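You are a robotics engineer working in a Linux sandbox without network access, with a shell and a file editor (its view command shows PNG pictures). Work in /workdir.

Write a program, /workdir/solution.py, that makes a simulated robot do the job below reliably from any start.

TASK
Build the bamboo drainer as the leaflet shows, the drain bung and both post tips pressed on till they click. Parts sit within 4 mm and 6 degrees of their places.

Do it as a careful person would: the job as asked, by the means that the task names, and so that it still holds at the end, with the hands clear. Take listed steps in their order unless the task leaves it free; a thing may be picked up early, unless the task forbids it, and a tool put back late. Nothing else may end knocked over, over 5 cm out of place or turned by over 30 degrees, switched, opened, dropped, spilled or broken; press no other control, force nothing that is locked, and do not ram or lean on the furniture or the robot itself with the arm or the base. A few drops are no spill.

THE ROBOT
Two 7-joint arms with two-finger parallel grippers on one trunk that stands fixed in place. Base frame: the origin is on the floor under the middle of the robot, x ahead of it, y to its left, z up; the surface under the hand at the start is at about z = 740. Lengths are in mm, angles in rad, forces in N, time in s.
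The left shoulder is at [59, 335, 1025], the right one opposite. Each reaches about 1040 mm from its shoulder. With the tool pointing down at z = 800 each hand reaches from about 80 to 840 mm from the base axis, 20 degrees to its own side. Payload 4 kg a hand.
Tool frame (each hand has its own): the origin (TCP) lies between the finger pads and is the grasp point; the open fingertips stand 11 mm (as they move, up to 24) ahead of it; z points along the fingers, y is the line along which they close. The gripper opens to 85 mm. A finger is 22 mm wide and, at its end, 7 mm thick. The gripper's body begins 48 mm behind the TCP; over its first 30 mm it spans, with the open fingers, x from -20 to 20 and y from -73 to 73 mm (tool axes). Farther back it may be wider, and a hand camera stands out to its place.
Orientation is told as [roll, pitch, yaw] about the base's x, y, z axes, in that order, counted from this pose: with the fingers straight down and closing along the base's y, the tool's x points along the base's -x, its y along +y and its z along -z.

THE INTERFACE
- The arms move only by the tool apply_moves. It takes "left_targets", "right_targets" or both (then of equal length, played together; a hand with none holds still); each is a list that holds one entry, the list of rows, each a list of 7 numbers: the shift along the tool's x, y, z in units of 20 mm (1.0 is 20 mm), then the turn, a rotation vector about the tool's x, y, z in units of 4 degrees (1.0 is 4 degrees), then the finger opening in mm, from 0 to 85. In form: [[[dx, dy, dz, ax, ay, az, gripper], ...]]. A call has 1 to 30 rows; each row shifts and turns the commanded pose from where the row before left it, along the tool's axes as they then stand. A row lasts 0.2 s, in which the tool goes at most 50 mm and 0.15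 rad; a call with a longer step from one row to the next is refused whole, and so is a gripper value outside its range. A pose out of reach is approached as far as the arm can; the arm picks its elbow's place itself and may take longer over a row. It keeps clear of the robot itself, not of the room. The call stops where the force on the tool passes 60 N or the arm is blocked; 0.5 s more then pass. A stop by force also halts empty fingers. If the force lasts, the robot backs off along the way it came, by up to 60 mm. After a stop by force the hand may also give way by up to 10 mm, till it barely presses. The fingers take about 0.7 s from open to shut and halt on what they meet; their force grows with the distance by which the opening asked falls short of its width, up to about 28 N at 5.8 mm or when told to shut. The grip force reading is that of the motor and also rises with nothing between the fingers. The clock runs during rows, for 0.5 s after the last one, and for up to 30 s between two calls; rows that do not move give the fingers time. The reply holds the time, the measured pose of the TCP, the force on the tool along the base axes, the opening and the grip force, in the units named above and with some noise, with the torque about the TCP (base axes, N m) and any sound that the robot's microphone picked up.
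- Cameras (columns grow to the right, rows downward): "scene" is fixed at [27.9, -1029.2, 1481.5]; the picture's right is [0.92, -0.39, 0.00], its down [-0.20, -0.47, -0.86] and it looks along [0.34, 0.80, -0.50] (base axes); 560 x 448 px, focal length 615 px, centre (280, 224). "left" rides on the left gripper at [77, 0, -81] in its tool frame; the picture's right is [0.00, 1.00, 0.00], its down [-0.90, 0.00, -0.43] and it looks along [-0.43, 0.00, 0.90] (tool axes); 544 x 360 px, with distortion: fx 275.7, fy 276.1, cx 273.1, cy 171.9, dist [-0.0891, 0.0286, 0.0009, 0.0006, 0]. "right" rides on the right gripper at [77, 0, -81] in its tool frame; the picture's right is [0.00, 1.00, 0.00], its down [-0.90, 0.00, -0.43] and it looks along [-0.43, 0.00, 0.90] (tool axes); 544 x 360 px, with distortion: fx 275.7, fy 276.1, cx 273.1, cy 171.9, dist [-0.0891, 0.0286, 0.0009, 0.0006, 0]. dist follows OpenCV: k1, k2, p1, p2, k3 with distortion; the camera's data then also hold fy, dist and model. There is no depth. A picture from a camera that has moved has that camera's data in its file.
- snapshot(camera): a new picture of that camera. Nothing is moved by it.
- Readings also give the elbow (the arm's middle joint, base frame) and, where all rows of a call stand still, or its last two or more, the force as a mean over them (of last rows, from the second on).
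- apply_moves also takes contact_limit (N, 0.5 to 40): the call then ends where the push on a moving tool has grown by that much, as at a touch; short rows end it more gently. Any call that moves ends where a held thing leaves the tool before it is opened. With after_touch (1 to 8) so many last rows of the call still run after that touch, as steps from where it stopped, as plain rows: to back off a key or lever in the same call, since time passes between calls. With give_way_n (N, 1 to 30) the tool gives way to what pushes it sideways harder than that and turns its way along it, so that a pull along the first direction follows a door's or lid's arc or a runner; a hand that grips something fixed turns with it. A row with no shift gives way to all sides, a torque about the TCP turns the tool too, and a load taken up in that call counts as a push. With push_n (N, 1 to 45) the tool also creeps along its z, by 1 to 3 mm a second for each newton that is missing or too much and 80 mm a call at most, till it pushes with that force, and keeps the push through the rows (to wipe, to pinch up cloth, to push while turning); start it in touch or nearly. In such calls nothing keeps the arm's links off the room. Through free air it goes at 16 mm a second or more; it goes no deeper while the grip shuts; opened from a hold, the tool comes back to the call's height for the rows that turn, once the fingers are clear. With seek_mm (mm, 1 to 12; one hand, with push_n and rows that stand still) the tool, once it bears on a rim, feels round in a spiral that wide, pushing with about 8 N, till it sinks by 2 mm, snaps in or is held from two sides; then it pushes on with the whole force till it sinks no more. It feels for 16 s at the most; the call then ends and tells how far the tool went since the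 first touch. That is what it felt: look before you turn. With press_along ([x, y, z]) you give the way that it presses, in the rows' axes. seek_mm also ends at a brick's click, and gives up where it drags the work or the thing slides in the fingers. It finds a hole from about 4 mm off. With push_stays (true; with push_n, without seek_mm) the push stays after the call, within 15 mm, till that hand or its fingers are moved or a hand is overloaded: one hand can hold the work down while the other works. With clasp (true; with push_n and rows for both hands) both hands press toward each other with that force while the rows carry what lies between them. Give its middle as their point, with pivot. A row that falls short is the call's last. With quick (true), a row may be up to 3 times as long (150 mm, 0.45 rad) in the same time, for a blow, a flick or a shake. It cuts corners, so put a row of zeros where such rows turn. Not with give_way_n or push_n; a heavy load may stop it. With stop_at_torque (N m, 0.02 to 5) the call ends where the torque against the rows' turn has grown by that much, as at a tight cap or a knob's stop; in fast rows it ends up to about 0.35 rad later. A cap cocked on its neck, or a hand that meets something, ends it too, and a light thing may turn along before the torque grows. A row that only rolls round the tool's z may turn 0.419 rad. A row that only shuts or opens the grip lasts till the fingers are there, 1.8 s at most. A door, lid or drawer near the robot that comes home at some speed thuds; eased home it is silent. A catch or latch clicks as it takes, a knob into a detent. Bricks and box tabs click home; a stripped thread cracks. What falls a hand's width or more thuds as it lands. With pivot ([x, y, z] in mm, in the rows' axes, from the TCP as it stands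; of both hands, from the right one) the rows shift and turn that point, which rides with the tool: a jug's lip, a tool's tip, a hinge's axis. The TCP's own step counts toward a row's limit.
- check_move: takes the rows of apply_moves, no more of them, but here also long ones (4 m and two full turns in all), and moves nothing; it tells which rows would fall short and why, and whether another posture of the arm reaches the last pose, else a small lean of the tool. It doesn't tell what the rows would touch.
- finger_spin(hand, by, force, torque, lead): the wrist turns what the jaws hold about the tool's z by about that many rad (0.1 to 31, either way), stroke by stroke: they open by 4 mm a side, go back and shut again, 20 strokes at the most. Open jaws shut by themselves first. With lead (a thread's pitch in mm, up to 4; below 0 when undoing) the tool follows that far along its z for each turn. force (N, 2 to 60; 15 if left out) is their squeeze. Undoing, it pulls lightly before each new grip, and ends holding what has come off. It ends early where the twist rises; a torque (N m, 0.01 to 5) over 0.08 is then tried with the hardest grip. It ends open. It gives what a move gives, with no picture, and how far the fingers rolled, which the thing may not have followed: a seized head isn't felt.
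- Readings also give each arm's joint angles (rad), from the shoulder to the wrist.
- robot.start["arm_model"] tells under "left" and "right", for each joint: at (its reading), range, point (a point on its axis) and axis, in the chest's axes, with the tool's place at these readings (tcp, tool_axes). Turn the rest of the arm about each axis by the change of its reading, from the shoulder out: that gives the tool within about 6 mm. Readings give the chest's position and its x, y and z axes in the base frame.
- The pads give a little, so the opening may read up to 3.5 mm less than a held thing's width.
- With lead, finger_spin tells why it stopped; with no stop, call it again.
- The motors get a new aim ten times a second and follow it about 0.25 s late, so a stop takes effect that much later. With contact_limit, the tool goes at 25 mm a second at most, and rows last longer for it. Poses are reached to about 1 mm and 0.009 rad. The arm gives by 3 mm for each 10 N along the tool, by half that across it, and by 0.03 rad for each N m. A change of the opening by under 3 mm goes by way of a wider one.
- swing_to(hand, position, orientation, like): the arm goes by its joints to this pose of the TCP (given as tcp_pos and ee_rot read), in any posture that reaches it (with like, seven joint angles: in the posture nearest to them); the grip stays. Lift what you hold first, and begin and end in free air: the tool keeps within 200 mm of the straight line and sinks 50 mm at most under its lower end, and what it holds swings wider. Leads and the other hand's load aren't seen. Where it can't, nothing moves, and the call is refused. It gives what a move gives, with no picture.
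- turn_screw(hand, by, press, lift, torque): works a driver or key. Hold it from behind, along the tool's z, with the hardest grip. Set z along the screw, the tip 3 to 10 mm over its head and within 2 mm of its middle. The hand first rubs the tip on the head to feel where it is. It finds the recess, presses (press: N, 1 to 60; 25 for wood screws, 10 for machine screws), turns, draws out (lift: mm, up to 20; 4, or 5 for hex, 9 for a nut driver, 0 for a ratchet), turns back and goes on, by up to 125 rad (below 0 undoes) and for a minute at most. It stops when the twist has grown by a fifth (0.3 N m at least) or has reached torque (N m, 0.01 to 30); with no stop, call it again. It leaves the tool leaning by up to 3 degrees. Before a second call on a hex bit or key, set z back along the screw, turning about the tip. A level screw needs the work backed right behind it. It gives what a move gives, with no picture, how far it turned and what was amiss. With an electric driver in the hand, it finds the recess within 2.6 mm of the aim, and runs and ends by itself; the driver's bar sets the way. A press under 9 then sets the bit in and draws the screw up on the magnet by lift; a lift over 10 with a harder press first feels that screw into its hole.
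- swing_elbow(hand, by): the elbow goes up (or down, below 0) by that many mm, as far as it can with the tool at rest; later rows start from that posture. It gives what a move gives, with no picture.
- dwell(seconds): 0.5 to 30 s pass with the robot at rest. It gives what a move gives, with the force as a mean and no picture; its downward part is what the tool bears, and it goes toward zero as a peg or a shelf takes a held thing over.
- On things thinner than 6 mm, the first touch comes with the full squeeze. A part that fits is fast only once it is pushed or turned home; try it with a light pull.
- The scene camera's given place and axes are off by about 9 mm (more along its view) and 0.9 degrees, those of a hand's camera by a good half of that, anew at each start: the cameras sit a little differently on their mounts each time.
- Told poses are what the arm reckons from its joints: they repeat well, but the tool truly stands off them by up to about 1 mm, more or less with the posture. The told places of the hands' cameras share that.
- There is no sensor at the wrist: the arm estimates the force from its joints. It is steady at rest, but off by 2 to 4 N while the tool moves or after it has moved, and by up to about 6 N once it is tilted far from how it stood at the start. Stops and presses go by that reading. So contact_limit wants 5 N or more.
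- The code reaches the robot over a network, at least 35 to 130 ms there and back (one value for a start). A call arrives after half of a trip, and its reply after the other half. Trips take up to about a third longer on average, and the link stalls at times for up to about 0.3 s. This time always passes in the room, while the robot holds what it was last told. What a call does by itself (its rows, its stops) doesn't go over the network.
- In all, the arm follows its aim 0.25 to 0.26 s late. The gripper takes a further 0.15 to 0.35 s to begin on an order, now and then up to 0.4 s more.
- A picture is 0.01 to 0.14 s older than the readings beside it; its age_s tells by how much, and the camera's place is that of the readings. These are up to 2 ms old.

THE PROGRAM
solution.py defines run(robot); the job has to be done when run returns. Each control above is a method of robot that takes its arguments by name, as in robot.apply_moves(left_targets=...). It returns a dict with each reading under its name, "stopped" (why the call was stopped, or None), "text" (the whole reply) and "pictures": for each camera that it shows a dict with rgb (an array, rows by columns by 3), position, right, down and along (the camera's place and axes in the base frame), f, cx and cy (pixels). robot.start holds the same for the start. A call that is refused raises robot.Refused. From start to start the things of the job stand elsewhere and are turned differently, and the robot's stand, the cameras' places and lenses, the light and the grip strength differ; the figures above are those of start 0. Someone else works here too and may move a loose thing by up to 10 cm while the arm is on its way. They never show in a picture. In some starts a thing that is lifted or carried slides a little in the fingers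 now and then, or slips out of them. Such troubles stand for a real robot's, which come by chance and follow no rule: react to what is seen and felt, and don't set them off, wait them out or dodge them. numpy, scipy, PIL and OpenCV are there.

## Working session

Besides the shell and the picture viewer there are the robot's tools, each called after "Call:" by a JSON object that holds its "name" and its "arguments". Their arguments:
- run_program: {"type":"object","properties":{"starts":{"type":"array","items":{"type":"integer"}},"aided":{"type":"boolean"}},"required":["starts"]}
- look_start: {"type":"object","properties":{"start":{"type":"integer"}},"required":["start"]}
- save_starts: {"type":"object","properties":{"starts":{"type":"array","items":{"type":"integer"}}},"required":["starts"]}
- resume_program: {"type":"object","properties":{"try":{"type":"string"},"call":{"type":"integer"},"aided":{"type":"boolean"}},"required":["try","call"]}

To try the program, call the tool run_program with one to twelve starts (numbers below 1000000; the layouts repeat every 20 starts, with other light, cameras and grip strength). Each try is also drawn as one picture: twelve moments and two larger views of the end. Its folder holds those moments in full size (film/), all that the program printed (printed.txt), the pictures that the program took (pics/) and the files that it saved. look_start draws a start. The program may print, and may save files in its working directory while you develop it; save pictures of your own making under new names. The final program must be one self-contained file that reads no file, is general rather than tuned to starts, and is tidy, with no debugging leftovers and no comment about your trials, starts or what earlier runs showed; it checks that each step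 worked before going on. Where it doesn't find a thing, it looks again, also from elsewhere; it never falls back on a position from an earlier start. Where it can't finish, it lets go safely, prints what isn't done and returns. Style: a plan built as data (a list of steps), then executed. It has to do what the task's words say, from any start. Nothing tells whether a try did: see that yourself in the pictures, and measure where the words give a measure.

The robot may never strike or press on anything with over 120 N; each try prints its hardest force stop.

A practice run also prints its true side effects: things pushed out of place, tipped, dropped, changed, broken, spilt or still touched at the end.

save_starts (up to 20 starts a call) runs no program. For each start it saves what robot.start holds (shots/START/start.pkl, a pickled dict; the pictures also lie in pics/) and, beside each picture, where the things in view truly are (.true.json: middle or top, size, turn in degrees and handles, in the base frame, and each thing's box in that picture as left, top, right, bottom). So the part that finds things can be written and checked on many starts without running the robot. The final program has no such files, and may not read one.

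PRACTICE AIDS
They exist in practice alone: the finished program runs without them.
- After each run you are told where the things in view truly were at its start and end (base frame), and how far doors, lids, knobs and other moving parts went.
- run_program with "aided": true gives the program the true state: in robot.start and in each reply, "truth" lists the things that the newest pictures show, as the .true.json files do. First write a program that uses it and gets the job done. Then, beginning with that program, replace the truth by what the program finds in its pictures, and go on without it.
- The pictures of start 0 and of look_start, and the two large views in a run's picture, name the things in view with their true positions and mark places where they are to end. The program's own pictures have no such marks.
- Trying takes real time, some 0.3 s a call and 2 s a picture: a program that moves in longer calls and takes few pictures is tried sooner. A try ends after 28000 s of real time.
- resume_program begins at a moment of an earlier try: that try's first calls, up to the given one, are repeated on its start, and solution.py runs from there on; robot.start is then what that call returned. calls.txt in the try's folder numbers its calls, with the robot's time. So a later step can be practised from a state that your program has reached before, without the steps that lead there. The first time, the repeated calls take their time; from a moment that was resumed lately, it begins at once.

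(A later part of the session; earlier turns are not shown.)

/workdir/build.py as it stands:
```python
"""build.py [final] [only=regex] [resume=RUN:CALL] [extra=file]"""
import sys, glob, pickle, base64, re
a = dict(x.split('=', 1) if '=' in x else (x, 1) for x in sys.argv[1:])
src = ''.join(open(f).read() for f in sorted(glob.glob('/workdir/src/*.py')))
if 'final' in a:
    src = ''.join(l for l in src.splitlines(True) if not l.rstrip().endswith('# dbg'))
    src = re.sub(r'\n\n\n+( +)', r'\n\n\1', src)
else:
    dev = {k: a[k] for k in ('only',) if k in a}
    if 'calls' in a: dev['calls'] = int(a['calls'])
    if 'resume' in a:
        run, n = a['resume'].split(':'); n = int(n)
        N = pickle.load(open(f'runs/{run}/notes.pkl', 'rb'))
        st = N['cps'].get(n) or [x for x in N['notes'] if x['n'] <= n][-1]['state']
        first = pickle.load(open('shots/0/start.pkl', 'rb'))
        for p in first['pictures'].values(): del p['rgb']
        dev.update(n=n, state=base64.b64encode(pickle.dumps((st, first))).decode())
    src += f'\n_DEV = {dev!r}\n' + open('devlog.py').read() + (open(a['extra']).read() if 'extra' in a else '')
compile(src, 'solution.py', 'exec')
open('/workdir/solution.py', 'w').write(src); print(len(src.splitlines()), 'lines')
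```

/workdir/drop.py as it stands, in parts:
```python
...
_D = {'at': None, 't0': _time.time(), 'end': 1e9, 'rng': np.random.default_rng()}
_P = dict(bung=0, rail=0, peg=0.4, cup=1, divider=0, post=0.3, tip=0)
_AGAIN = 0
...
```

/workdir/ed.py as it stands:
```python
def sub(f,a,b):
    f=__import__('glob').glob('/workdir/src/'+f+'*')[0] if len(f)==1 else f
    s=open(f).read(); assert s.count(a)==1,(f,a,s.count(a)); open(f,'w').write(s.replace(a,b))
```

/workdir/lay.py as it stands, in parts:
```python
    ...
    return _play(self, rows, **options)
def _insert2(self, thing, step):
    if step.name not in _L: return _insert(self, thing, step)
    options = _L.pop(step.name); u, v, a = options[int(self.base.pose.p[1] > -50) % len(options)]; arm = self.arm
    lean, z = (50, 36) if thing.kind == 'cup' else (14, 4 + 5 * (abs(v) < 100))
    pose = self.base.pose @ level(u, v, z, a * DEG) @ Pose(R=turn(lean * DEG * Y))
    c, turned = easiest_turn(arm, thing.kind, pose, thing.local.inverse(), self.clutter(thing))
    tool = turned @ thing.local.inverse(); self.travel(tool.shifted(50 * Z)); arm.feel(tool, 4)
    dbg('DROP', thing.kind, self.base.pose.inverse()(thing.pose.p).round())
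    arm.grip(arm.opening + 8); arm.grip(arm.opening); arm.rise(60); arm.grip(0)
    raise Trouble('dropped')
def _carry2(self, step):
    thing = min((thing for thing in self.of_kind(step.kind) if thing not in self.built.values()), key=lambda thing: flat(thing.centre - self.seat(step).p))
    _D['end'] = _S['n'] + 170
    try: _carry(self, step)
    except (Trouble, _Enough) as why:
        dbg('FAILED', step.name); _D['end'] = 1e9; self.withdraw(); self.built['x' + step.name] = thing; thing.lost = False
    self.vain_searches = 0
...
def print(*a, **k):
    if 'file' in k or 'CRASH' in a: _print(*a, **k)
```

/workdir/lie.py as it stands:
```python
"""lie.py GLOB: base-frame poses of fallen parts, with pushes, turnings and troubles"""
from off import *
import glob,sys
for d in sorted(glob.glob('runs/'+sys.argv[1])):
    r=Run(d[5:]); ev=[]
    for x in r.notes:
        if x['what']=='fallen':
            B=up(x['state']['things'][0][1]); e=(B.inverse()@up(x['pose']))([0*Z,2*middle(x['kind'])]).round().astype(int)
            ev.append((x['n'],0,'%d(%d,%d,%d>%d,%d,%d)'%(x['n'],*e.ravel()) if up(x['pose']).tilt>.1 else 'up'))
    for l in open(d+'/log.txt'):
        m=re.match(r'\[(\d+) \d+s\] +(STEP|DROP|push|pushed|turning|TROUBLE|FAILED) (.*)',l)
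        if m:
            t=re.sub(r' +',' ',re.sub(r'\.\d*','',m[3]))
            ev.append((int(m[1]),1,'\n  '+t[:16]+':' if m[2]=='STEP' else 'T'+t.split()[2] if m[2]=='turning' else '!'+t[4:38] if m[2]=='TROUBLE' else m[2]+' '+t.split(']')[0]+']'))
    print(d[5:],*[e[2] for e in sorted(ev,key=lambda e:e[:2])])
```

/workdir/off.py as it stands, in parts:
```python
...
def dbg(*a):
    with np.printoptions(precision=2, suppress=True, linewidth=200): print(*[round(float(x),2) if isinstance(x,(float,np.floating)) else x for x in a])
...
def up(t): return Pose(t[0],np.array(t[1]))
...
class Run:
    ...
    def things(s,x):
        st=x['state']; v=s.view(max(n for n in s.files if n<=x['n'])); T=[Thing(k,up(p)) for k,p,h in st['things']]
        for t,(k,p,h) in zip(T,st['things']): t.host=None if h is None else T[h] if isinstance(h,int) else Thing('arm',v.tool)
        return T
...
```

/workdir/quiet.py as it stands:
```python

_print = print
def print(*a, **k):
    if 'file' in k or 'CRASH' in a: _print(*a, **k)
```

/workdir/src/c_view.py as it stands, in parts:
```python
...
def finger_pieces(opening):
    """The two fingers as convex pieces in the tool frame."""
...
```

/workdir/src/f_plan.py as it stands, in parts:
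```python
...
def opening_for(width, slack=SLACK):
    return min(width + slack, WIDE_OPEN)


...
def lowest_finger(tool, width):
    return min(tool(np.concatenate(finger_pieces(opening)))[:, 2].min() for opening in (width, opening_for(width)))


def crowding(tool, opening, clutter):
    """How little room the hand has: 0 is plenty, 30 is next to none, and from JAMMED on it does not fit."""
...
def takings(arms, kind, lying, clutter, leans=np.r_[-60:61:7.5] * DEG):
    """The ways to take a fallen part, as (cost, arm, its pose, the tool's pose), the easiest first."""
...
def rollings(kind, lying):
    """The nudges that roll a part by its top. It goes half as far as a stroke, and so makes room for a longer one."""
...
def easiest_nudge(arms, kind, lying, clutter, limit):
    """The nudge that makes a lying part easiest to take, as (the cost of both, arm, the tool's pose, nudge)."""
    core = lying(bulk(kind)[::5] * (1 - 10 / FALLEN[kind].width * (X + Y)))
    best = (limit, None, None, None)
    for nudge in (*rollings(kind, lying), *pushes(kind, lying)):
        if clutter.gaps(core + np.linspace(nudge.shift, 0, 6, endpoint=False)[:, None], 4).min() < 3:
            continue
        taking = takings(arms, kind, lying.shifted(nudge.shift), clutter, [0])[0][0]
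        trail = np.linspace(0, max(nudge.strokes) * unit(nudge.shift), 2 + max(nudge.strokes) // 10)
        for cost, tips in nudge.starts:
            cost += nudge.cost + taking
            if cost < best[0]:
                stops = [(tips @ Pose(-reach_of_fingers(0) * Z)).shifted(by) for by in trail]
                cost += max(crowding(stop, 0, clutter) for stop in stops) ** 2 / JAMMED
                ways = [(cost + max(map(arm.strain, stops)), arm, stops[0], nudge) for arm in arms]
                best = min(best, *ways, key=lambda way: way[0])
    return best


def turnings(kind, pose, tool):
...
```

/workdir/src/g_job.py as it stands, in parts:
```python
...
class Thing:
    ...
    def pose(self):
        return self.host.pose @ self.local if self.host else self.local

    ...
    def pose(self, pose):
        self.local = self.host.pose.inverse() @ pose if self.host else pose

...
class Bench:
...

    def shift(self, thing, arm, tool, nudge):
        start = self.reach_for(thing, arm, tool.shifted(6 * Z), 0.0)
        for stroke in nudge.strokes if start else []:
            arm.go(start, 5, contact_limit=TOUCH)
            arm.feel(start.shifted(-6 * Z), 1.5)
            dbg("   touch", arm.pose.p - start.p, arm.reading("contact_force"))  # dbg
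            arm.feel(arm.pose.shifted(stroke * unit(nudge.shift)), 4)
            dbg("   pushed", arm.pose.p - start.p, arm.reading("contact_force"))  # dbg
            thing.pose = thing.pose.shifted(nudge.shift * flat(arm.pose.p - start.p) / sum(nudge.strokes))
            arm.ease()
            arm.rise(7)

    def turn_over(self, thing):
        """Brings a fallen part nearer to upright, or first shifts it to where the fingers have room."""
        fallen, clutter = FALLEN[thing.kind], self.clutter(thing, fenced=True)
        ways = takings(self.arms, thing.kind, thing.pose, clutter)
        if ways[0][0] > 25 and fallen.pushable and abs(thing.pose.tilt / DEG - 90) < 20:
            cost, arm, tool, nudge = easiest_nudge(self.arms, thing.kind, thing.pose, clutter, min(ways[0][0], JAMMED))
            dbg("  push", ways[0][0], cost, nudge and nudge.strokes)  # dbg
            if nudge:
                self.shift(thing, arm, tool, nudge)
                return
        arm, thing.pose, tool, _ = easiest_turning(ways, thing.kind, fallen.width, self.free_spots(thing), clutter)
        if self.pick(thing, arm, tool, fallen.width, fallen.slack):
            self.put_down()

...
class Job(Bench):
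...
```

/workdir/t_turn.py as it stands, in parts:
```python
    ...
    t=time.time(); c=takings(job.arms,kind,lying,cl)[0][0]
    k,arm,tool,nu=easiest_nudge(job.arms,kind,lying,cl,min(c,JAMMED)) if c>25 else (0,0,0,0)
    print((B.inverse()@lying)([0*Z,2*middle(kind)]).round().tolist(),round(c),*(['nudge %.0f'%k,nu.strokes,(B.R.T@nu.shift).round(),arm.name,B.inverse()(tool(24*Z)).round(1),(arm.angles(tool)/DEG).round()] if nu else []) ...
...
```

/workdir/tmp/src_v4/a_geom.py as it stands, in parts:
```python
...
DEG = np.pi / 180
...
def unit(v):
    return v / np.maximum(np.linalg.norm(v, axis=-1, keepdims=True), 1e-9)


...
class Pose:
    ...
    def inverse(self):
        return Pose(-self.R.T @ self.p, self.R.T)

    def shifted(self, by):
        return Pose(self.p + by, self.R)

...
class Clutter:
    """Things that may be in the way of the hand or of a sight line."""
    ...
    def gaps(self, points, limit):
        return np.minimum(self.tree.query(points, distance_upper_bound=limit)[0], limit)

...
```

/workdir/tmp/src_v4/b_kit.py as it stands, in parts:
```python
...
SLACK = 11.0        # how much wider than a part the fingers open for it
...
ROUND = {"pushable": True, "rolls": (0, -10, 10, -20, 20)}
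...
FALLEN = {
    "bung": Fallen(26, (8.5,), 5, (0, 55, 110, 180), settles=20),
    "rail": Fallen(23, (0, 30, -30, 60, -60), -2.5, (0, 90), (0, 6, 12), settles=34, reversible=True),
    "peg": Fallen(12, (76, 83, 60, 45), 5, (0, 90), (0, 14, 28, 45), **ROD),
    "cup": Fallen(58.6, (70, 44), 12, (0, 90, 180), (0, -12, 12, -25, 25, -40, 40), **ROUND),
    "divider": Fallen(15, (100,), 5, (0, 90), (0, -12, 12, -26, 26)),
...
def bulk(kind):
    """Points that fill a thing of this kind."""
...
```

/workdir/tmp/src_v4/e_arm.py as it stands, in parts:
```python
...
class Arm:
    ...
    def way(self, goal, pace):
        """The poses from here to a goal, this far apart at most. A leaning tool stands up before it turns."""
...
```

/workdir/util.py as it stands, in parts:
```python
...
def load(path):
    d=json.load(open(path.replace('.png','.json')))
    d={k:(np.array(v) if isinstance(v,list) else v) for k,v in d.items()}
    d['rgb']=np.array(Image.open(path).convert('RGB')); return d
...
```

```bash
cd /workdir && cat > e1.py <<'E'
from ed import sub
sub('f','''def lowest_finger(tool, width):
    return min(tool(np.concatenate(finger_pieces(opening)))[:, 2].min() for opening in (width, opening_for(width)))
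''','''def lowest_finger(tool, width, slack=SLACK):
    return tool(np.concatenate(finger_pieces(width) + finger_pieces(opening_for(width, slack))))[:, 2].min()
''')
sub('f','lowest_finger(tool, fallen.width), 0)','lowest_finger(tool, fallen.width, fallen.slack), 0)')
sub('b','''ROUND = {"pushable": True, "rolls": (0, -10, 10, -20, 20)}
ROD = {**ROUND, "reversible": True, "slack": 4.0}
''','''ROD = {"reversible": True, "pushable": True, "rolls": (0, -10, 10), "slack": 4.0}
''')
sub('b','''(0, -12, 12, -25, 25, -40, 40), **ROUND),''','''(0, -12, 12, -25, 25, -40, 40),
                  pushable=True, rolls=(0, -10, 10, -20, 20)),''')
E
python e1.py; rm e1.py; python lie.py '02[23]*' | grep 'peg\|post' | grep '(' | sed -E 's/^ +(.{16}).{0,70}[^0-9]([0-9]+\([-0-9,>]+\)).*/\1 \2/' | cut -c1-70; python lie.py '01[89]*' | grep 'peg\|post' | grep '(' | sed -E 's/^ +(.{7}).{0,80}[^0-9]([0-9]+\([-0-9,>]+\)).*/\1 \2/' | cut -c1-70; python build.py resume=030_start32:159 only='peg 2 of the cup' calls=150 extra=quiet.py
```

```text
peg 4 of the oth 311(-404,19,13>-357,-24,76)
peg 2 of the cup 155(26,-27,11>-42,31,12)
peg 3 of the oth 453(-196,-166,6>-109,-144,6)
post 1: DROP pos 745(34,-14,10>154,18,21)
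peg 2 of the cup 162(35,17,12>-55,20,12)
peg 3 of the cup 370(-41,44,14>-131,44,14)
peg 5 of the cup 580(-79,4,11>-156,50,22)
peg 2 of the oth 674(-22,-159,5>-16,-72,27)
post 2: DROP pos 938(-52,2,11>-172,34,22)
peg 4 of the cup 192(-38,73,10>-128,77,10)
peg 4 of the oth 507(8,-123,6>8,-213,6)
peg 5 of the oth 594(-214,-59,31>-124,-54,34)
peg 1 of the cup 132(-166,-26,5>-210,53,6)
peg 2 of the cup 212(-17,13,12>57,-38,12)
peg 3 of the oth 425(-2,-136,6>-89,-111,7)
peg 4 of the oth 503(-109,-92,10>-43,-50,54)
post 2: DROP pos 698(25,-251,6>116,-165,6)
peg 4 o 303(20,75,12>-70,76,12)
peg 5 o 507(-132,36,11>-86,-41,12)
peg 1 o 586(231,-57,6>147,-29,21)
peg 4 o 378(-124,-80,10>-34,-75,10)
peg 2 o 404(281,-295,-1>191,-298,1)
post 1: 200(122,-61,8>112,27,97)
tip of  433(-110,-174,3>12,-201,16)
tip of  416(239,-98,11>256,-88,11)
post 2: 333(-142,-103,4>-17,-101,10)
tip of  496(-106,0,17>-87,-8,17)
1945 lines
```

Call:
{"name": "resume_program", "arguments": {"try": "030_start32", "call": 159}}

```text
start 32: the program ran to its end; ended at 740 s after 150 calls; force stops 0; side effects: none; picture: runs/031_start32/film.png
truly, at the start (base frame, mm): drainer base middle [454.0, 9.0, 753.0], turned -89.0 degrees; bamboo rail middle [243.0, -65.0, 751.0], turned 97.0 degrees; bamboo rail middle [296.0, 52.0, 751.0], turned -90.0 degrees; bamboo peg middle [250.0, 249.0, 790.0], turned -91.0 degrees; bamboo peg middle [292.0, 248.0, 790.0], turned -91.0 degrees; bamboo peg middle [334.0, 247.0, 790.0], turned -91.0 degrees; bamboo peg middle [376.0, 247.0, 790.0], turned -91.0 degrees; bamboo peg middle [418.0, 246.0, 790.0], turned -91.0 degrees; bamboo peg middle [249.0, 205.0, 790.0], turned -91.0 degrees; bamboo peg middle [291.0, 204.0, 790.0], turned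 -91.0 degrees; bamboo peg middle [333.0, 203.0, 790.0], turned -91.0 degrees; bamboo peg middle [375.0, 203.0, 790.0], turned -91.0 degrees; bamboo peg middle [417.0, 202.0, 790.0], turned -91.0 degrees; glass post middle [460.0, 245.0, 807.0], turned -91.0 degrees; glass post middle [459.0, 201.0, 807.0], turned -91.0 degrees; cutlery cup middle [484.0, -213.0, 784.0], turned 137.0 degrees
truly, at the end (base frame, mm): drainer base middle [456.0, 6.0, 753.0], turned -89.0 degrees; bamboo rail middle [400.0, 40.0, 756.0], turned 91.0 degrees; bamboo rail middle [509.0, 43.0, 756.0], turned -89.0 degrees; bamboo peg middle [250.0, 249.0, 790.0], turned -91.0 degrees; bamboo peg middle [292.0, 248.0, 790.0], turned -91.0 degrees; bamboo peg middle [334.0, 247.0, 790.0], turned -91.0 degrees; bamboo peg middle [376.0, 247.0, 790.0], turned -91.0 degrees; bamboo peg middle [418.0, 246.0, 790.0], turned -91.0 degrees; bamboo peg middle [249.0, 205.0, 790.0], turned -91.0 degrees; bamboo peg middle [291.0, 204.0, 790.0], turned -91.0 degrees; bamboo peg middle [333.0, 203.0, 790.0], turned -91.0 degrees; bamboo peg middle [511.0, 3.0, 790.0], turned -83.0 degrees; bamboo peg middle [512.0, -37.0, 790.0], turned -77.0 degrees; glass post middle [460.0, 245.0, 807.0], turned -91.0 degrees; glass post middle [459.0, 201.0, 807.0], turned -91.0 degrees; cutlery cup middle [484.0, -213.0, 784.0], turned 137.0 degrees
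CRASH ('call budget')
                                            ^^^^^^^^^^^^^^^^^^^^^^^^^^^^^^^^^
RuntimeError: call budget
```

```bash
cd /workdir && python lie.py '031*' | sed 's/pushed [^]]*\] *//g'; grep 'touch\|pushed\|push \|shut\|TROUBLE\|turning' runs/031_start32/log.txt | sed 's/  */ /g' | cut -c1-130
```

```text
031_start32 
  peg 2 of the cup: !peg does not sit in its place 181(-10,37,11>-99,31,11) push 113 16 (6, 12, 15)] 214(-8,23,11>-98,17,11) T30 T16 242(-40,-221,6>35,-171,6) T1 T0 up !part slipped out of the fingers up
[167 374s] TROUBLE the peg does not sit in its place
[181 412s] push 113.15 16.64 (6, 12, 15)
[191 444s] touch [ 0.17 -0.61 -4.89] [ 0.6 -2.1 2.7]
[192 445s] pushed [-5.63 -1.21 -5.39] [ 2.1 -0.9 0.7]
[195 448s] touch [ 0.47 0.69 -4.99] [-0.3 0. 3.6]
[196 449s] pushed [-12.13 -0.51 -5.69] [ 1.8 -1. 2.7]
[199 453s] touch [-0.63 0.59 -4.39] [1. 0.4 1.8]
[200 455s] pushed [-14.93 -1.81 -4.89] [2.8 0.5 2. ]
[214 492s] turning peg right 30.33 [466. 86. 774.] [ 10. 15. -82.] [276. -15. 769.] [ 10. 15. -232.]
[220 513s] shut 11.9 34.6 miss [ 0.08 0.22 -0.64] force [ 1.5 -0.2 0.8]
[221 515s] turning peg right 16.98 [466. 86. 804.] [ 10. 15. -82.] [277. -15. 770.] [ 10. 15. -232.]
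[242 568s] turning peg right 1.33 [283. -32. 765.] [ -0. 45. -55.] [433. -12. 835.] [ 0. -45. -25.]
[248 586s] shut 11.5 34.3 miss [ 0.08 -0.93 -0.43] force [ 0.2 -0.4 4.3]
[249 587s] turning peg right 0.71 [283. -33. 794.] [ 0. 45. -54.] [433. -12. 835.] [ 0. -45. -24.]
[274 652s] shut 11.9 34.7 miss [ 0.22 -0.03 -0.39] force [-0.6 -0.2 0.2]
[276 654s] TROUBLE the part slipped out of the fingers
[295 701s] shut 11.9 34.4 miss [0.51 0.42 0.25] force [ 0. -0.8 0.6]
[303 728s] reply: the right tool went since the first touch: [-0.1, 0.4, -0.9]
```

```bash
cd /workdir && python - <<'E'
d=open('drop.py').read().replace("dict(bung=0, rail=0, peg=0.4, cup=1, divider=0, post=0.3, tip=0)","dict(bung=0.5, rail=0.15, peg=0, cup=0.5, divider=0.3, post=0, tip=0.5)").replace('3600','2700')
l=open('lay.py').read()
ins=l[l.index('def _insert2'):l.index('def _carry2')]
open('mix.py','w').write(d+'''
_L = {'peg 5 of the cup-side rail': [(-80, 36.5, 0), (-105, -76, 0)], 'peg 2 of the other rail': [(-100, -107, 0), (-120, -36.5, 0)]}
_insert = Job.insert
'''+ins+'Job.insert = _insert2\n')
E
python build.py final; python t_unused.py; rm -rf tmp/src_v4; cp -r src tmp/src_v4; python build.py calls=1500 extra=mix.py
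```

```text
1844 lines
sweep unused {'total'}
long sweep 30
unused def __matmul__
unused def __call__
turn_over unused {'cost'}
1992 lines
```

Call:
{"name": "run_program", "arguments": {"starts": [0,3,9,16], "aided": true}}

```text
start 0: the program ran to its end; ended at 1371 s after 609 calls; force stops 0; side effects: none; picture: runs/032_start0/film.png
truly, at the start (base frame, mm): drainer base middle [550.0, -83.0, 753.0], turned -88.0 degrees; bamboo rail middle [288.0, 35.0, 751.0], turned -86.0 degrees; bamboo rail middle [372.0, -12.0, 751.0], turned -105.0 degrees; bamboo peg middle [383.0, 218.0, 790.0], turned -82.0 degrees; bamboo peg middle [425.0, 224.0, 790.0], turned -82.0 degrees; bamboo peg middle [466.0, 230.0, 790.0], turned -82.0 degrees; bamboo peg middle [508.0, 235.0, 790.0], turned -82.0 degrees; bamboo peg middle [550.0, 241.0, 790.0], turned -82.0 degrees; bamboo peg middle [389.0, 175.0, 790.0], turned -82.0 degrees; bamboo peg middle [431.0, 180.0, 790.0], turned -82.0 degrees; bamboo peg middle [472.0, 186.0, 790.0], turned -82.0 degrees; bamboo peg middle [514.0, 192.0, 790.0], turned -82.0 degrees; bamboo peg middle [556.0, 198.0, 790.0], turned -82.0 degrees; glass post middle [591.0, 247.0, 807.0], turned -82.0 degrees; glass post middle [597.0, 203.0, 807.0], turned -82.0 degrees; cutlery cup middle [625.0, -313.0, 784.0], turned 163.0 degrees
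truly, at the end (base frame, mm): drainer base middle [548.0, -79.0, 753.0], turned -89.0 degrees; bamboo rail middle [492.0, -45.0, 756.0], turned -89.0 degrees; bamboo rail middle [602.0, -43.0, 756.0], turned -89.0 degrees; bamboo peg middle [491.0, 35.0, 790.0], turned -45.0 degrees; bamboo peg middle [492.0, -6.0, 790.0], turned -59.0 degrees; bamboo peg middle [492.0, -45.0, 790.0], turned -45.0 degrees; bamboo peg middle [583.0, -43.0, 751.0], turned -179.0 degrees; bamboo peg middle [601.0, -3.0, 790.0], turned -10.0 degrees; bamboo peg middle [493.0, -85.0, 790.0], turned -69.0 degrees; bamboo peg middle [494.0, -125.0, 790.0], turned -74.0 degrees; bamboo peg middle [602.0, -43.0, 790.0], turned -33.0 degrees; bamboo peg middle [603.0, -83.0, 790.0], turned 35.0 degrees; bamboo peg middle [604.0, -123.0, 790.0], turned -122.0 degrees; glass post middle [482.0, -188.0, 807.0], turned 168.0 degrees; glass post middle [538.0, -187.0, 807.0], turned -163.0 degrees; cutlery cup middle [606.0, -186.0, 789.0], turned 172.0 degrees

start 3: the program ran to its end; ended at 1683 s after 760 calls; force stops 0; side effects: none; picture: runs/032_start3/film.png
truly, at the start (base frame, mm): drainer base middle [495.0, 0.0, 753.0], turned -85.0 degrees; bamboo rail middle [265.0, 51.0, 751.0], turned -90.0 degrees; bamboo rail middle [339.0, -23.0, 751.0], turned -81.0 degrees; bamboo peg middle [266.0, 257.0, 790.0], turned -87.0 degrees; bamboo peg middle [308.0, 259.0, 790.0], turned -87.0 degrees; bamboo peg middle [350.0, 261.0, 790.0], turned -87.0 degrees; bamboo peg middle [392.0, 263.0, 790.0], turned -87.0 degrees; bamboo peg middle [434.0, 265.0, 790.0], turned -87.0 degrees; bamboo peg middle [268.0, 213.0, 790.0], turned -87.0 degrees; bamboo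 peg middle [310.0, 215.0, 790.0], turned -87.0 degrees; bamboo peg middle [352.0, 217.0, 790.0], turned -87.0 degrees; bamboo peg middle [394.0, 219.0, 790.0], turned -87.0 degrees; bamboo peg middle [436.0, 221.0, 790.0], turned -87.0 degrees; glass post middle [475.0, 267.0, 807.0], turned -87.0 degrees; glass post middle [478.0, 223.0, 807.0], turned -87.0 degrees; cutlery cup middle [523.0, -256.0, 784.0], turned -159.0 degrees
truly, at the end (base frame, mm): drainer base middle [496.0, 2.0, 753.0], turned -86.0 degrees; bamboo rail middle [438.0, 32.0, 756.0], turned -85.0 degrees; bamboo rail middle [548.0, 41.0, 756.0], turned -85.0 degrees; bamboo peg middle [431.0, 112.0, 790.0], turned -25.0 degrees; bamboo peg middle [434.0, 72.0, 790.0], turned -41.0 degrees; bamboo peg middle [438.0, 32.0, 790.0], turned -41.0 degrees; bamboo peg middle [541.0, 121.0, 790.0], turned 51.0 degrees; bamboo peg middle [548.0, 41.0, 790.0], turned -11.0 degrees; bamboo peg middle [441.0, -7.0, 790.0], turned -142.0 degrees; bamboo peg middle [444.0, -47.0, 790.0], turned -71.0 degrees; bamboo peg middle [544.0, 81.0, 790.0], turned -10.0 degrees; bamboo peg middle [551.0, 1.0, 790.0], turned -11.0 degrees; bamboo peg middle [554.0, -39.0, 790.0], turned -70.0 degrees; glass post middle [436.0, -111.0, 807.0], turned -131.0 degrees; glass post middle [492.0, -106.0, 807.0], turned -131.0 degrees; cutlery cup middle [560.0, -101.0, 789.0], turned -101.0 degrees

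start 9: the program ran to its end; ended at 1296 s after 653 calls; force stops 0; side effects: none; picture: runs/032_start9/film.png
truly, at the start (base frame, mm): drainer base middle [501.0, 8.0, 753.0], turned -92.0 degrees; bamboo rail middle [260.0, 44.0, 751.0], turned 88.0 degrees; bamboo rail middle [326.0, 52.0, 751.0], turned -83.0 degrees; bamboo peg middle [303.0, 261.0, 790.0], turned -84.0 degrees; bamboo peg middle [345.0, 266.0, 790.0], turned -84.0 degrees; bamboo peg middle [387.0, 270.0, 790.0], turned -84.0 degrees; bamboo peg middle [429.0, 275.0, 790.0], turned -84.0 degrees; bamboo peg middle [470.0, 279.0, 790.0], turned -84.0 degrees; bamboo peg middle [308.0, 218.0, 790.0], turned -84.0 degrees; bamboo peg middle [350.0, 222.0, 790.0], turned -84.0 degrees; bamboo peg middle [391.0, 227.0, 790.0], turned -84.0 degrees; bamboo peg middle [433.0, 231.0, 790.0], turned -84.0 degrees; bamboo peg middle [475.0, 235.0, 790.0], turned -84.0 degrees; glass post middle [512.0, 284.0, 807.0], turned -84.0 degrees; glass post middle [517.0, 240.0, 807.0], turned -84.0 degrees; cutlery cup middle [444.0, -196.0, 784.0], turned -5.0 degrees
truly, at the end (base frame, mm): drainer base middle [499.0, 10.0, 753.0], turned -92.0 degrees; bamboo rail middle [445.0, 47.0, 756.0], turned 88.0 degrees; bamboo rail middle [556.0, 43.0, 756.0], turned -92.0 degrees; bamboo peg middle [448.0, 128.0, 790.0], turned -78.0 degrees; bamboo peg middle [446.0, 87.0, 790.0], turned -47.0 degrees; bamboo peg middle [445.0, 47.0, 790.0], turned -47.0 degrees; bamboo peg middle [558.0, 122.0, 790.0], turned -57.0 degrees; bamboo peg middle [557.0, 83.0, 790.0], turned -32.0 degrees; bamboo peg middle [444.0, 7.0, 790.0], turned -109.0 degrees; bamboo peg middle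 [443.0, -33.0, 790.0], turned -78.0 degrees; bamboo peg middle [555.0, 43.0, 790.0], turned -33.0 degrees; bamboo peg middle [554.0, 3.0, 790.0], turned -58.0 degrees; bamboo peg middle [553.0, -37.0, 790.0], turned -58.0 degrees; glass post middle [427.0, -95.0, 807.0], turned -122.0 degrees; glass post middle [483.0, -97.0, 807.0], turned -134.0 degrees; cutlery cup middle [551.0, -100.0, 789.0], turned 8.0 degrees

start 16: the program ran to its end; ended at 1223 s after 602 calls; force stops 0; side effects: none; picture: runs/032_start16/film.png
truly, at the start (base frame, mm): drainer base middle [533.0, 80.0, 753.0], turned -91.0 degrees; bamboo rail middle [308.0, 156.0, 751.0], turned -105.0 degrees; bamboo rail middle [400.0, 74.0, 751.0], turned -91.0 degrees; bamboo peg middle [320.0, 339.0, 790.0], turned -77.0 degrees; bamboo peg middle [361.0, 349.0, 790.0], turned -77.0 degrees; bamboo peg middle [402.0, 358.0, 790.0], turned -77.0 degrees; bamboo peg middle [443.0, 367.0, 790.0], turned -77.0 degrees; bamboo peg middle [484.0, 376.0, 790.0], turned -77.0 degrees; bamboo peg middle [330.0, 296.0, 790.0], turned -77.0 degrees; bamboo peg middle [371.0, 306.0, 790.0], turned -77.0 degrees; bamboo peg middle [412.0, 315.0, 790.0], turned -77.0 degrees; bamboo peg middle [453.0, 324.0, 790.0], turned -77.0 degrees; bamboo peg middle [494.0, 333.0, 790.0], turned -77.0 degrees; glass post middle [525.0, 385.0, 807.0], turned -77.0 degrees; glass post middle [535.0, 342.0, 807.0], turned -77.0 degrees; cutlery cup middle [569.0, -119.0, 784.0], turned -85.0 degrees
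truly, at the end (base frame, mm): drainer base middle [533.0, 80.0, 753.0], turned -90.0 degrees; bamboo rail middle [479.0, 116.0, 756.0], turned -91.0 degrees; bamboo rail middle [588.0, 114.0, 756.0], turned -91.0 degrees; bamboo peg middle [480.0, 196.0, 790.0], turned -61.0 degrees; bamboo peg middle [479.0, 156.0, 790.0], turned -61.0 degrees; bamboo peg middle [478.0, 116.0, 790.0], turned -60.0 degrees; bamboo peg middle [589.0, 194.0, 790.0], turned -54.0 degrees; bamboo peg middle [589.0, 154.0, 790.0], turned -15.0 degrees; bamboo peg middle [478.0, 76.0, 790.0], turned -117.0 degrees; bamboo peg middle [477.0, 35.0, 790.0], turned -60.0 degrees; bamboo peg middle [588.0, 115.0, 790.0], turned -5.0 degrees; bamboo peg middle [588.0, 74.0, 790.0], turned -34.0 degrees; bamboo peg middle [588.0, 34.0, 790.0], turned -57.0 degrees; glass post middle [465.0, -28.0, 807.0], turned -136.0 degrees; glass post middle [520.0, -28.0, 807.0], turned -136.0 degrees; cutlery cup middle [589.0, -28.0, 789.0], turned -84.0 degrees
```

```bash
cd /workdir && python lie.py '032*' | grep 'DROP\|start\|!' | sed 's/pushed [^]]*\] *//g' | cut -c1-420; grep 'touch\|pushed\|push ' runs/032_start0/log.txt | sed 's/  */ /g' | cut -c1-80 | head -30
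```

```text
032_start0 
  other rail: !part slipped out of the fingers up 
  peg 5 of the cup: DROP peg [-80 37 9] !ped 229(9,37,11>-81,37,11) push 116 90 None] T117 !left hand did not arrive (stopped  push 117 90 None] T119 !left hand did not arrive (stopped  push 124 90 None] T125 !left hand did not arrive (stopped  push 124 90 None] T125 !left hand did not arrive (stopped  push 124 90 None] T125 !left hand did not arrive (stopped  push 124 90 None] T125 !left hand did not arrive (stopped
  peg 2 of the oth: DROP peg [-100 -108 4] !ped 318(-97,-111,6>-28,-168,6) T6 T4 up 
  cup: DROP cup [108 56 105] !ped !cup does not sit in its place up 
  divider: !divider did not go in 
  tip of post 1: DROP tip [107 -27 160] !ped up !tip did not go in 
032_start16 
  drain bung: DROP bung [208 -91 103] !ped up 
  other rail: DROP rail [-35 -55 98] !ped 
  peg 5 of the cup: DROP peg [-106 -77 8] !ped 227(-64,-139,5>-61,-56,38) T14 T2 up 
  peg 2 of the oth: DROP peg [-120 -37 10] !ped 316(-110,37,11>-45,-25,11) T16 T3 up 
  divider: DROP divider [107 57 121] !ped !divider does not sit in its place 464(120,-29,52>91,-129,24) T5 T5 up 
  tip of post 1: DROP tip [109 -12 134] !ped 
032_start3 
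  drain bung: DROP bung [ 127 -241 123] !ped up up 
  cup-side rail: DROP rail [-34 55 50] !ped !rail does not sit in its place 139(-34,66,18>-35,88,18) T12 T6 up 
  peg 5 of the cup: DROP peg [-105 -76 9] !ped 303(-147,-183,6>-60,-207,6) T3 T3 up 
  peg 2 of the oth: DROP peg [-119 -35 9] !ped 391(-110,40,11>-44,-21,11) T16 T5 up 
  cup: DROP cup [184 33 50] !ped 512(235,49,29>257,134,28) T12 T5 up 
  divider: DROP divider [137 11 116] !ped 582(187,7,19>291,37,19) T16 T16 609(4,-243,19>79,-165,19) T1 T0 up 
  tip of post 2: DROP tip [124 -88 151] !ped up
032_start9 
  drain bung: DROP bung [ 88 -131 103] !ped 75(76,-171,27>76,-171,1) T16 92(76,-171,27>76,-171,1) T15 T4 120(-95,15,21>-78,-2,11) T6 137(-95,15,21>-79,-2,11) T7 T6 up 
  peg 5 of the cup: DROP peg [-106 -76 10] !ped 331(-123,-213,6>-182,-145,6) T5 T5 up 
  peg 2 of the oth: DROP peg [-120 -36 9] !ped 421(-119,14,11>-48,-40,11) T18 T5 up 
  tip of post 1: DROP tip [109 -11 144] !ped 
[229 489s] push 116.21 90 None
[234 512s] push 117.49 90 None
[239 534s] push 124.21 90 None
[244 555s] push 124.21 90 None
[249 572s] push 124.21 90 None
[254 588s] push 124.21 90 None
[259 604s] push 124.21 90 None
[264 621s] push 124.21 90 None
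[484 1116s] reply: the right tool went since the first touch: [1.3, 1.5, 0.2]
[575 1319s] reply: the right tool went since the first touch: [0.5, 1.0, -0.4]
```

```bash
cd /workdir; cat > t_n.py <<'E'
from off import *
import sys
class Rb: start=pickle.load(open('shots/0/start.pkl','rb'))
job=Job(Rb); r=Run('032_start0'); n=229
x=[x for x in r.notes if x['n']<=n and x['what']=='fallen'][-1]; T=r.things(x); kind=x['kind']
cl=Clutter([t.cloud for t,l in zip(T,x['state']['lost']) if not l]); B=T[0].pose; lying=up(x['pose'])
print((B.inverse()@lying)([0*Z,90*Z]))
for t in T:
    if t.kind in('rail','bung'): print(t.kind,(B.inverse()@t.pose).p,(B.inverse()@t.pose).yaw/DEG)
core = lying(bulk(kind)[::5] * (1 - 10 / FALLEN[kind].width * (X + Y)))
for nu in rollings(kind,lying):
    g=cl.gaps(core + np.linspace(nu.shift, 0, 6, endpoint=False)[:, None], 9).min(1)
    if (B.R.T@nu.shift)[1]>0: continue
    tk=takings(job.arms,kind,lying.shifted(nu.shift),cl,[0])[0][0]
    print(nu.strokes,g,tk,[round(crowding(t@Pose(-24*Z),0,cl)) for c,t in nu.starts],[round(crowding((t@Pose(-24*Z)).shifted(max(nu.strokes)*unit(nu.shift)),0,cl)) for c,t in nu.starts])
E
python t_n.py; W=150 ./lg 032_start0 229 236 'checkp'; W=150 ./lg 032_start0 478 497 'checkp\|travel';  W=150 ./lg 032_start0 570 590 'checkp\|travel'
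```

```text
[[  9.    36.74  11.  ]
 [-81.    37.39  11.  ]]
rail [-35.52  55.32   5.75] 0.08613459267161759
rail [-35.27 -54.48   5.86] -0.019844643666596096
bung [-34.78  -0.06   5.29] -0.025109802747533324
(6, 12, 6) [9.   9.   9.   9.   9.   7.08] 217.36007467788642 [183, 171, 183, 171, 212, 172, 212, 172, 199, 108, 199, 108, 177, 31, 177, 31, 185, 32, 185, 32, 176, 28, 176, 28] [32, 29, 32, 28, 12, 3, 12, 3, 12, 6, 12, 5, 33, 96, 33, 95, 7, 3, 7, 2, 10, 7, 9, 5]
(6, 12, 15) [7.18 9.   9.   9.   9.   7.82] 158.47990593382573 [183, 171, 183, 171, 212, 172, 212, 172, 199, 108, 199, 108, 177, 31, 177, 31, 185, 32, 185, 32, 176, 28, 176, 28] [35, 100, 34, 99, 7, 3, 7, 2, 11, 7, 9, 5, 108, 115, 105, 113, 7, 4, 5, 2, 11, 8, 8, 5]
(6, 12, 24) [3.22 6.24 9.   9.   9.   8.56] 143.62142497821497 [183, 171, 183, 171, 212, 172, 212, 172, 199, 108, 199, 108, 177, 31, 177, 31, 185, 32, 185, 32, 176, 28, 176, 28] [119, 115, 113, 113, 8, 3, 2, 1, 12, 8, 6, 6, 119, 115, 113, 113, 8, 3, 1, 1, 12, 8, 6, 6]
229 locate base q 0.79 d [-0.78 0.91 0.] [-0. 0. 0.17] at [552.8 -82.3 740.]
229 fallen peg q 0.69 d [-0. 0. 0.] [0. 0. 0.] at [589.9 -89.7 751.]
229 found peg (([590., -90., 751.]), 90, 0.69)
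229 push 116.21 90 None
229 turning peg left 117.2 [586. 7. 770.] [0. 45. 92.] [333. 24. 837.] [0. -45. 62.]
229 travel z [170. 170. 170. 164. 157. 151. 144. 138. 131. 127. 127. 127. 127. 127. 127. 127. 127. 128. 129. 130. 131. 132. 133. 133.] j [0.55 0.84 0.
231 TROUBLE the left hand did not arrive (row 7: the force on the tool changed by as much as was asked)
234 push 117.49 90 None
234 turning peg left 119.05 [586. 5. 771.] [0. -37. 272.] [395. -94. 835.] [-0. 52. 32.]
234 travel z [221. 221. 221. 214. 207. 201. 194. 187. 181. 174. 167. 161. 154. 147. 141. 140. 140. 140. 140. 140. 140. 140. 140. 140. 141. 142. 142. 1
236 TROUBLE the left hand did not arrive (row 9: the force on the tool changed by as much as was asked)
479 held divider q 0.76 d [-0.19 0.13 -0.28] [0.25 -0.54 0.29] at [615.5 -189.5 861.5]
479 locate cup q 0.86 d [-0.08 0.14 0.] [-0. 0. -0.09] at [614.2 -189. 745.]
483 down [-0.92 0.19 18.31] [-1.2 -1. 0.1]
484 reply: the right tool went since the first touch: [1.3, 1.5, 0.2]
484 pressed [615.89 -187.25 881.22] [-1.7 -1.9 8.5]
485 in [-2.59 1.54 18.21] [-0.6 -1.9 -0.9]
486 TROUBLE the divider did not go in
488 sits divider q 0.92 d [0.32 0.28 -1.39] [-0.7 0.22 -1.15] at [614.5 -188.7 747.6]
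495 locate base q 0.88 d [0.08 0.72 0.] [0. -0. 0.1] at [553.5 -83. 740.]
495 sits divider q 0.93 d [-0.05 -0.02 0.66] [-0.47 -0.06 -1.83] at [614.4 -188.2 749.6]
495 STEP post 1
495 grasp post left 4.11 [596.41 202.85 866.07] [0. -14. 52.98]
571 held tip q 0.94 d [-0.2 0.26 -0.19] [-0.02 -0.24 0.] at [546.8 -190.5 898.4]
571 locate post q 0.75 d [-4.56 2.31 0.] [0. 0. 1.01] at [542.2 -189. 745.7]
574 down [0.32 1.7 11.1] [0.5 -1.4 0.5]
575 reply: the right tool went since the first touch: [0.5, 1.0, -0.4]
575 pressed [541.49 -186.45 897.72] [-0.4 -1.3 7.1]
576 in [-0.98 0.99 10.81] [0.3 -0.9 0.4]
578 held tip q 0.94 d [0.69 -0.02 0.37] [0.01 0.17 -0.09] at [543.1 -187.9 890.5]
578 TROUBLE the tip did not go in
581 held tip q 0.83 d [0.02 0.22 -0.06] [0.02 -0.09 -0.12] at [543.5 -188.9 902.]
581 locate post q 0.91 d [-2.59 2.27 0.] [-0. -0. -0.02] at [539.6 -186.7 745.7]
584 down [0.39 0.94 3.] [-0.5 -0.9 -0.2]
585 reply: heard: snap
585 pressed [540.29 -185.75 885.42] [0.6 0.2 12.1]
586 in [-0.21 0.89 -0.51] [1.4 -1. 2.7]
589 sits tip q 0.9 d [-0.2 -0.04 -1.05] [-0.02 -0.08 0.08] at [539.5 -186.6 857.6]
589 STEP tip of post 2
589 grasp tip right 0.1 [412.88 -346.09 767.85] [0. 0. -60.65]
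```

```bash
cd /workdir && cat > e1.py <<'E'
from ed import sub
sub('f','lying.shifted(nudge.shift), clutter, [0])[0][0]','lying.shifted(nudge.shift), clutter, np.r_[-45:46:45] * DEG)[0][0]')
sub('f','''    """The nudge that makes a lying part easiest to take, as (the cost of both, arm, the tool's pose, nudge)."""''','''    """The nudge that makes a lying part easiest to take, as (arm, the tool's pose, nudge), if both cost under a limit."""'''.replace(', if both cost under a limit',', within a cost limit'))
sub('f','''                best = min(best, *ways, key=lambda way: way[0])
    return best
''','''                best = min(best, *ways, key=lambda way: way[0])
    dbg("  push", limit, best[0], best[3] and best[3].strokes)  # dbg
    return best[1:]
''')
sub('g','''            cost, arm, tool, nudge = easiest''','''            arm, tool, nudge = easiest''')
sub('g','''            dbg("  push", ways[0][0], cost, nudge and nudge.strokes)  # dbg
''','')
sub('g','''    def shift(self, thing, arm, tool, nudge):
''','''    def shift(self, thing, arm, tool, nudge):
        """Nudges a lying part, with strokes that begin in this pose."""
''')
E
python e1.py; rm e1.py; sed -i 's/k,arm,tool,nu=easiest/k=0; arm,tool,nu=easiest/; s/else (0,0,0,0)/else (0,0,0)/' t_turn.py; python t_turn.py 032_start0 229 -35,20,0 -35,-37,0 -35,-20,0 -90,37,0 15,37,0
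```

```text
  push 90 30.8 (6, 12, 24)
[[9.0, 37.0, 11.0], [-81.0, 37.0, 11.0]] 116 nudge 0 (6, 12, 24) [ -0. -21.   0.] left [-9.  30.4 14.9] [-0. -6.  2.] 8s
    then 10 [[-71.3, 7.9, 12.6], [-71.1, 23.7, 15.4]] [ 13. -37. -95.]
[[-80.0, 20.0, 11.0], [10.0, 20.0, 11.0]] 19 2s
  push 90 33.4 (93,)
[[-80.0, -37.0, 11.0], [10.0, -37.0, 11.0]] 110 nudge 0 (93,) [85.  0.  0.] left [-95.  -30.5  11.9] [-0. 10.  3.] 13s
    then 4 [[81.0, -45.0, 6.9], [81.0, -29.0, 6.9]] [  0.   0. -87.]
[[-80.0, -20.0, 11.0], [10.0, -20.0, 11.0]] 19 3s
  push 90 24.15 (6, 12, 24)
[[-135.0, 37.0, 11.0], [-45.0, 37.0, 11.0]] 110 nudge 0 (6, 12, 24) [  0. -21.   0.] left [-90.   30.5  14.9] [ 0. -6.  3.] 9s
    then 6 [[-120.4, 24.0, 11.8], [-120.4, 8.2, 9.1]] [-10.   7.  91.]
  push 90 23.7 (6, 12, 24)
[[-30.0, 37.0, 11.0], [60.0, 37.0, 11.0]] 114 nudge 0 (6, 12, 24) [  0. -21.   0.] left [15.  30.5 14.9] [ 0. -6.  3.] 7s
    then 6 [[50.0, 8.0, 11.5], [50.0, 24.0, 11.5]] [  0.  38. -87.]
```

```bash
cd /workdir && grep 'TROUBLE the peg does not sit' runs/032_start0/log.txt | head -1; python build.py resume=032_start0:229 only='peg 5 of the cup' calls=170 extra=quiet.py; sed -n '229p' runs/032_start0/calls.txt
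```

```text
1946 lines
229 489.5 s snapshot
```

Call:
{"name": "resume_program", "arguments": {"try": "032_start0", "call": 229}}

```text
start 0: the program ran to its end; ended at 916 s after 170 calls; force stops 0; side effects: none; picture: runs/033_start0/film.png
truly, at the start (base frame, mm): drainer base middle [550.0, -83.0, 753.0], turned -88.0 degrees; bamboo rail middle [288.0, 35.0, 751.0], turned -86.0 degrees; bamboo rail middle [372.0, -12.0, 751.0], turned -105.0 degrees; bamboo peg middle [383.0, 218.0, 790.0], turned -82.0 degrees; bamboo peg middle [425.0, 224.0, 790.0], turned -82.0 degrees; bamboo peg middle [466.0, 230.0, 790.0], turned -82.0 degrees; bamboo peg middle [508.0, 235.0, 790.0], turned -82.0 degrees; bamboo peg middle [550.0, 241.0, 790.0], turned -82.0 degrees; bamboo peg middle [389.0, 175.0, 790.0], turned -82.0 degrees; bamboo peg middle [431.0, 180.0, 790.0], turned -82.0 degrees; bamboo peg middle [472.0, 186.0, 790.0], turned -82.0 degrees; bamboo peg middle [514.0, 192.0, 790.0], turned -82.0 degrees; bamboo peg middle [556.0, 198.0, 790.0], turned -82.0 degrees; glass post middle [591.0, 247.0, 807.0], turned -82.0 degrees; glass post middle [597.0, 203.0, 807.0], turned -82.0 degrees; cutlery cup middle [625.0, -313.0, 784.0], turned 163.0 degrees
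truly, at the end (base frame, mm): drainer base middle [552.0, -82.0, 753.0], turned -88.0 degrees; bamboo rail middle [496.0, -49.0, 756.0], turned -88.0 degrees; bamboo rail middle [606.0, -45.0, 756.0], turned -88.0 degrees; bamboo peg middle [383.0, 219.0, 790.0], turned -82.0 degrees; bamboo peg middle [425.0, 224.0, 790.0], turned -82.0 degrees; bamboo peg middle [466.0, 230.0, 790.0], turned -82.0 degrees; bamboo peg middle [602.0, 36.0, 790.0], turned -173.0 degrees; bamboo peg middle [604.0, -5.0, 790.0], turned -13.0 degrees; bamboo peg middle [389.0, 175.0, 790.0], turned -82.0 degrees; bamboo peg middle [431.0, 181.0, 790.0], turned -82.0 degrees; bamboo peg middle [606.0, -45.0, 790.0], turned -28.0 degrees; bamboo peg middle [607.0, -85.0, 790.0], turned 33.0 degrees; bamboo peg middle [609.0, -125.0, 790.0], turned -116.0 degrees; glass post middle [591.0, 247.0, 807.0], turned -82.0 degrees; glass post middle [597.0, 204.0, 807.0], turned -82.0 degrees; cutlery cup middle [625.0, -313.0, 784.0], turned 163.0 degrees
CRASH ('call budget')
                                            ^^^^^^^^^^^^^^^^^^^^^^^^^^^^^^^^^
RuntimeError: call budget
```

```bash
cd /workdir && python lie.py '033*' | sed 's/pushed [^]]*\] *//g' | cut -c1-600; python build.py final; python t_unused.py; rm -rf tmp/src_v5; cp -r src tmp/src_v5; grep -n 'dbg\|note(\|checkpoint\|dev_skip\|truth\|open(' solution.py; grep -n '#' solution.py | grep -v -- '-----' | cut -c1-150
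```

```text
033_start0 
  peg 5 of the cup: 244(9,37,11>-81,38,11) push 90 35 (6, 12, 24)] 274(-80,26,11>9,13,11) push 40 19 (45,)] 300(44,10,11>-45,22,11) T3 T0 up !part slipped out of the fingers 350(208,-19,6>126,13,27) T16 T4 up
1845 lines
sweep unused {'total'}
long sweep 30
unused def __matmul__
unused def __call__
140:SLACK = 11.0        # how much wider than a part the fingers open for it
155:    width: float            # between the pads
156:    low: float              # the height of the fingertips
158:    depth: float            # how far it goes into, or over, what takes it
159:    sure: float             # the share of its outline that has to lie on edges
161:    period: float = 0.0     # the turn after which it looks the same; 0 if it is round
179:    holds: tuple            # the places along it for the pads, the best first
180:    bite: float             # how far the fingertips go past its axis
181:    tilts: tuple            # in which it rests on a level surface
182:    slopes: tuple = (0,)    # with one end on something else
183:    settles: float = 0.0    # the tilt from which it falls onto its foot
186:    rolls: tuple = (0,)     # how far the hand may lean to either side of it
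215:# A shape is a list of (tone, convex pieces), with its foot at z = 0. The first entry is the thing's
216:# body; the others are marks on it. The tone tells the inside of the outline from the outside.
217:# A level mark faces up, unless it lies at the foot.
238:# In the shade between the fingers, colours hardly show.
241:# A fallen divider may lie on the base, which has its colour.
244:# A peg in a rail has wood around it. Of a divider in its cup, only the top shows.
479:            # Neighbouring pixels err alike, and blur makes a whole outline look wider or narrower.
1147:        pinches.append((np.cross(across, Z), -4))       # by its flat ends
1172:    strokes: tuple          # their lengths
1173:    starts: list            # where they may begin, as (cost, the pose of the fingertips)
1248:SEEN = 0.45                 # the share of a thing's outline that has to lie on edges
1249:KIT_RADIUS = 520            # things farther than this from the base belong to other kits
1250:MOVED = 135                 # how far from its place a part that someone has moved may reach
1305:        self.ground = np.zeros((0, 3))      # places on the table amid the kit
1338:    # ---- moving
1394:    # ---- looking
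1571:    # ---- taking and putting down
1594:        tool, thing.lost = thing.pose @ grasp, True     # till the fingers have it, they may push it away
1754:                # It bore on the rim, which tells how far it stands out of the fingers.
1758:            thing.lost = thing.balks % 2 == 0       # to be put down and taken anew
1781:        sway = 4.5 * (thing.kind == "tip")      # a post has play in its socket
1828:                    thing.hand_to(host)     # it may have dropped into its place
```

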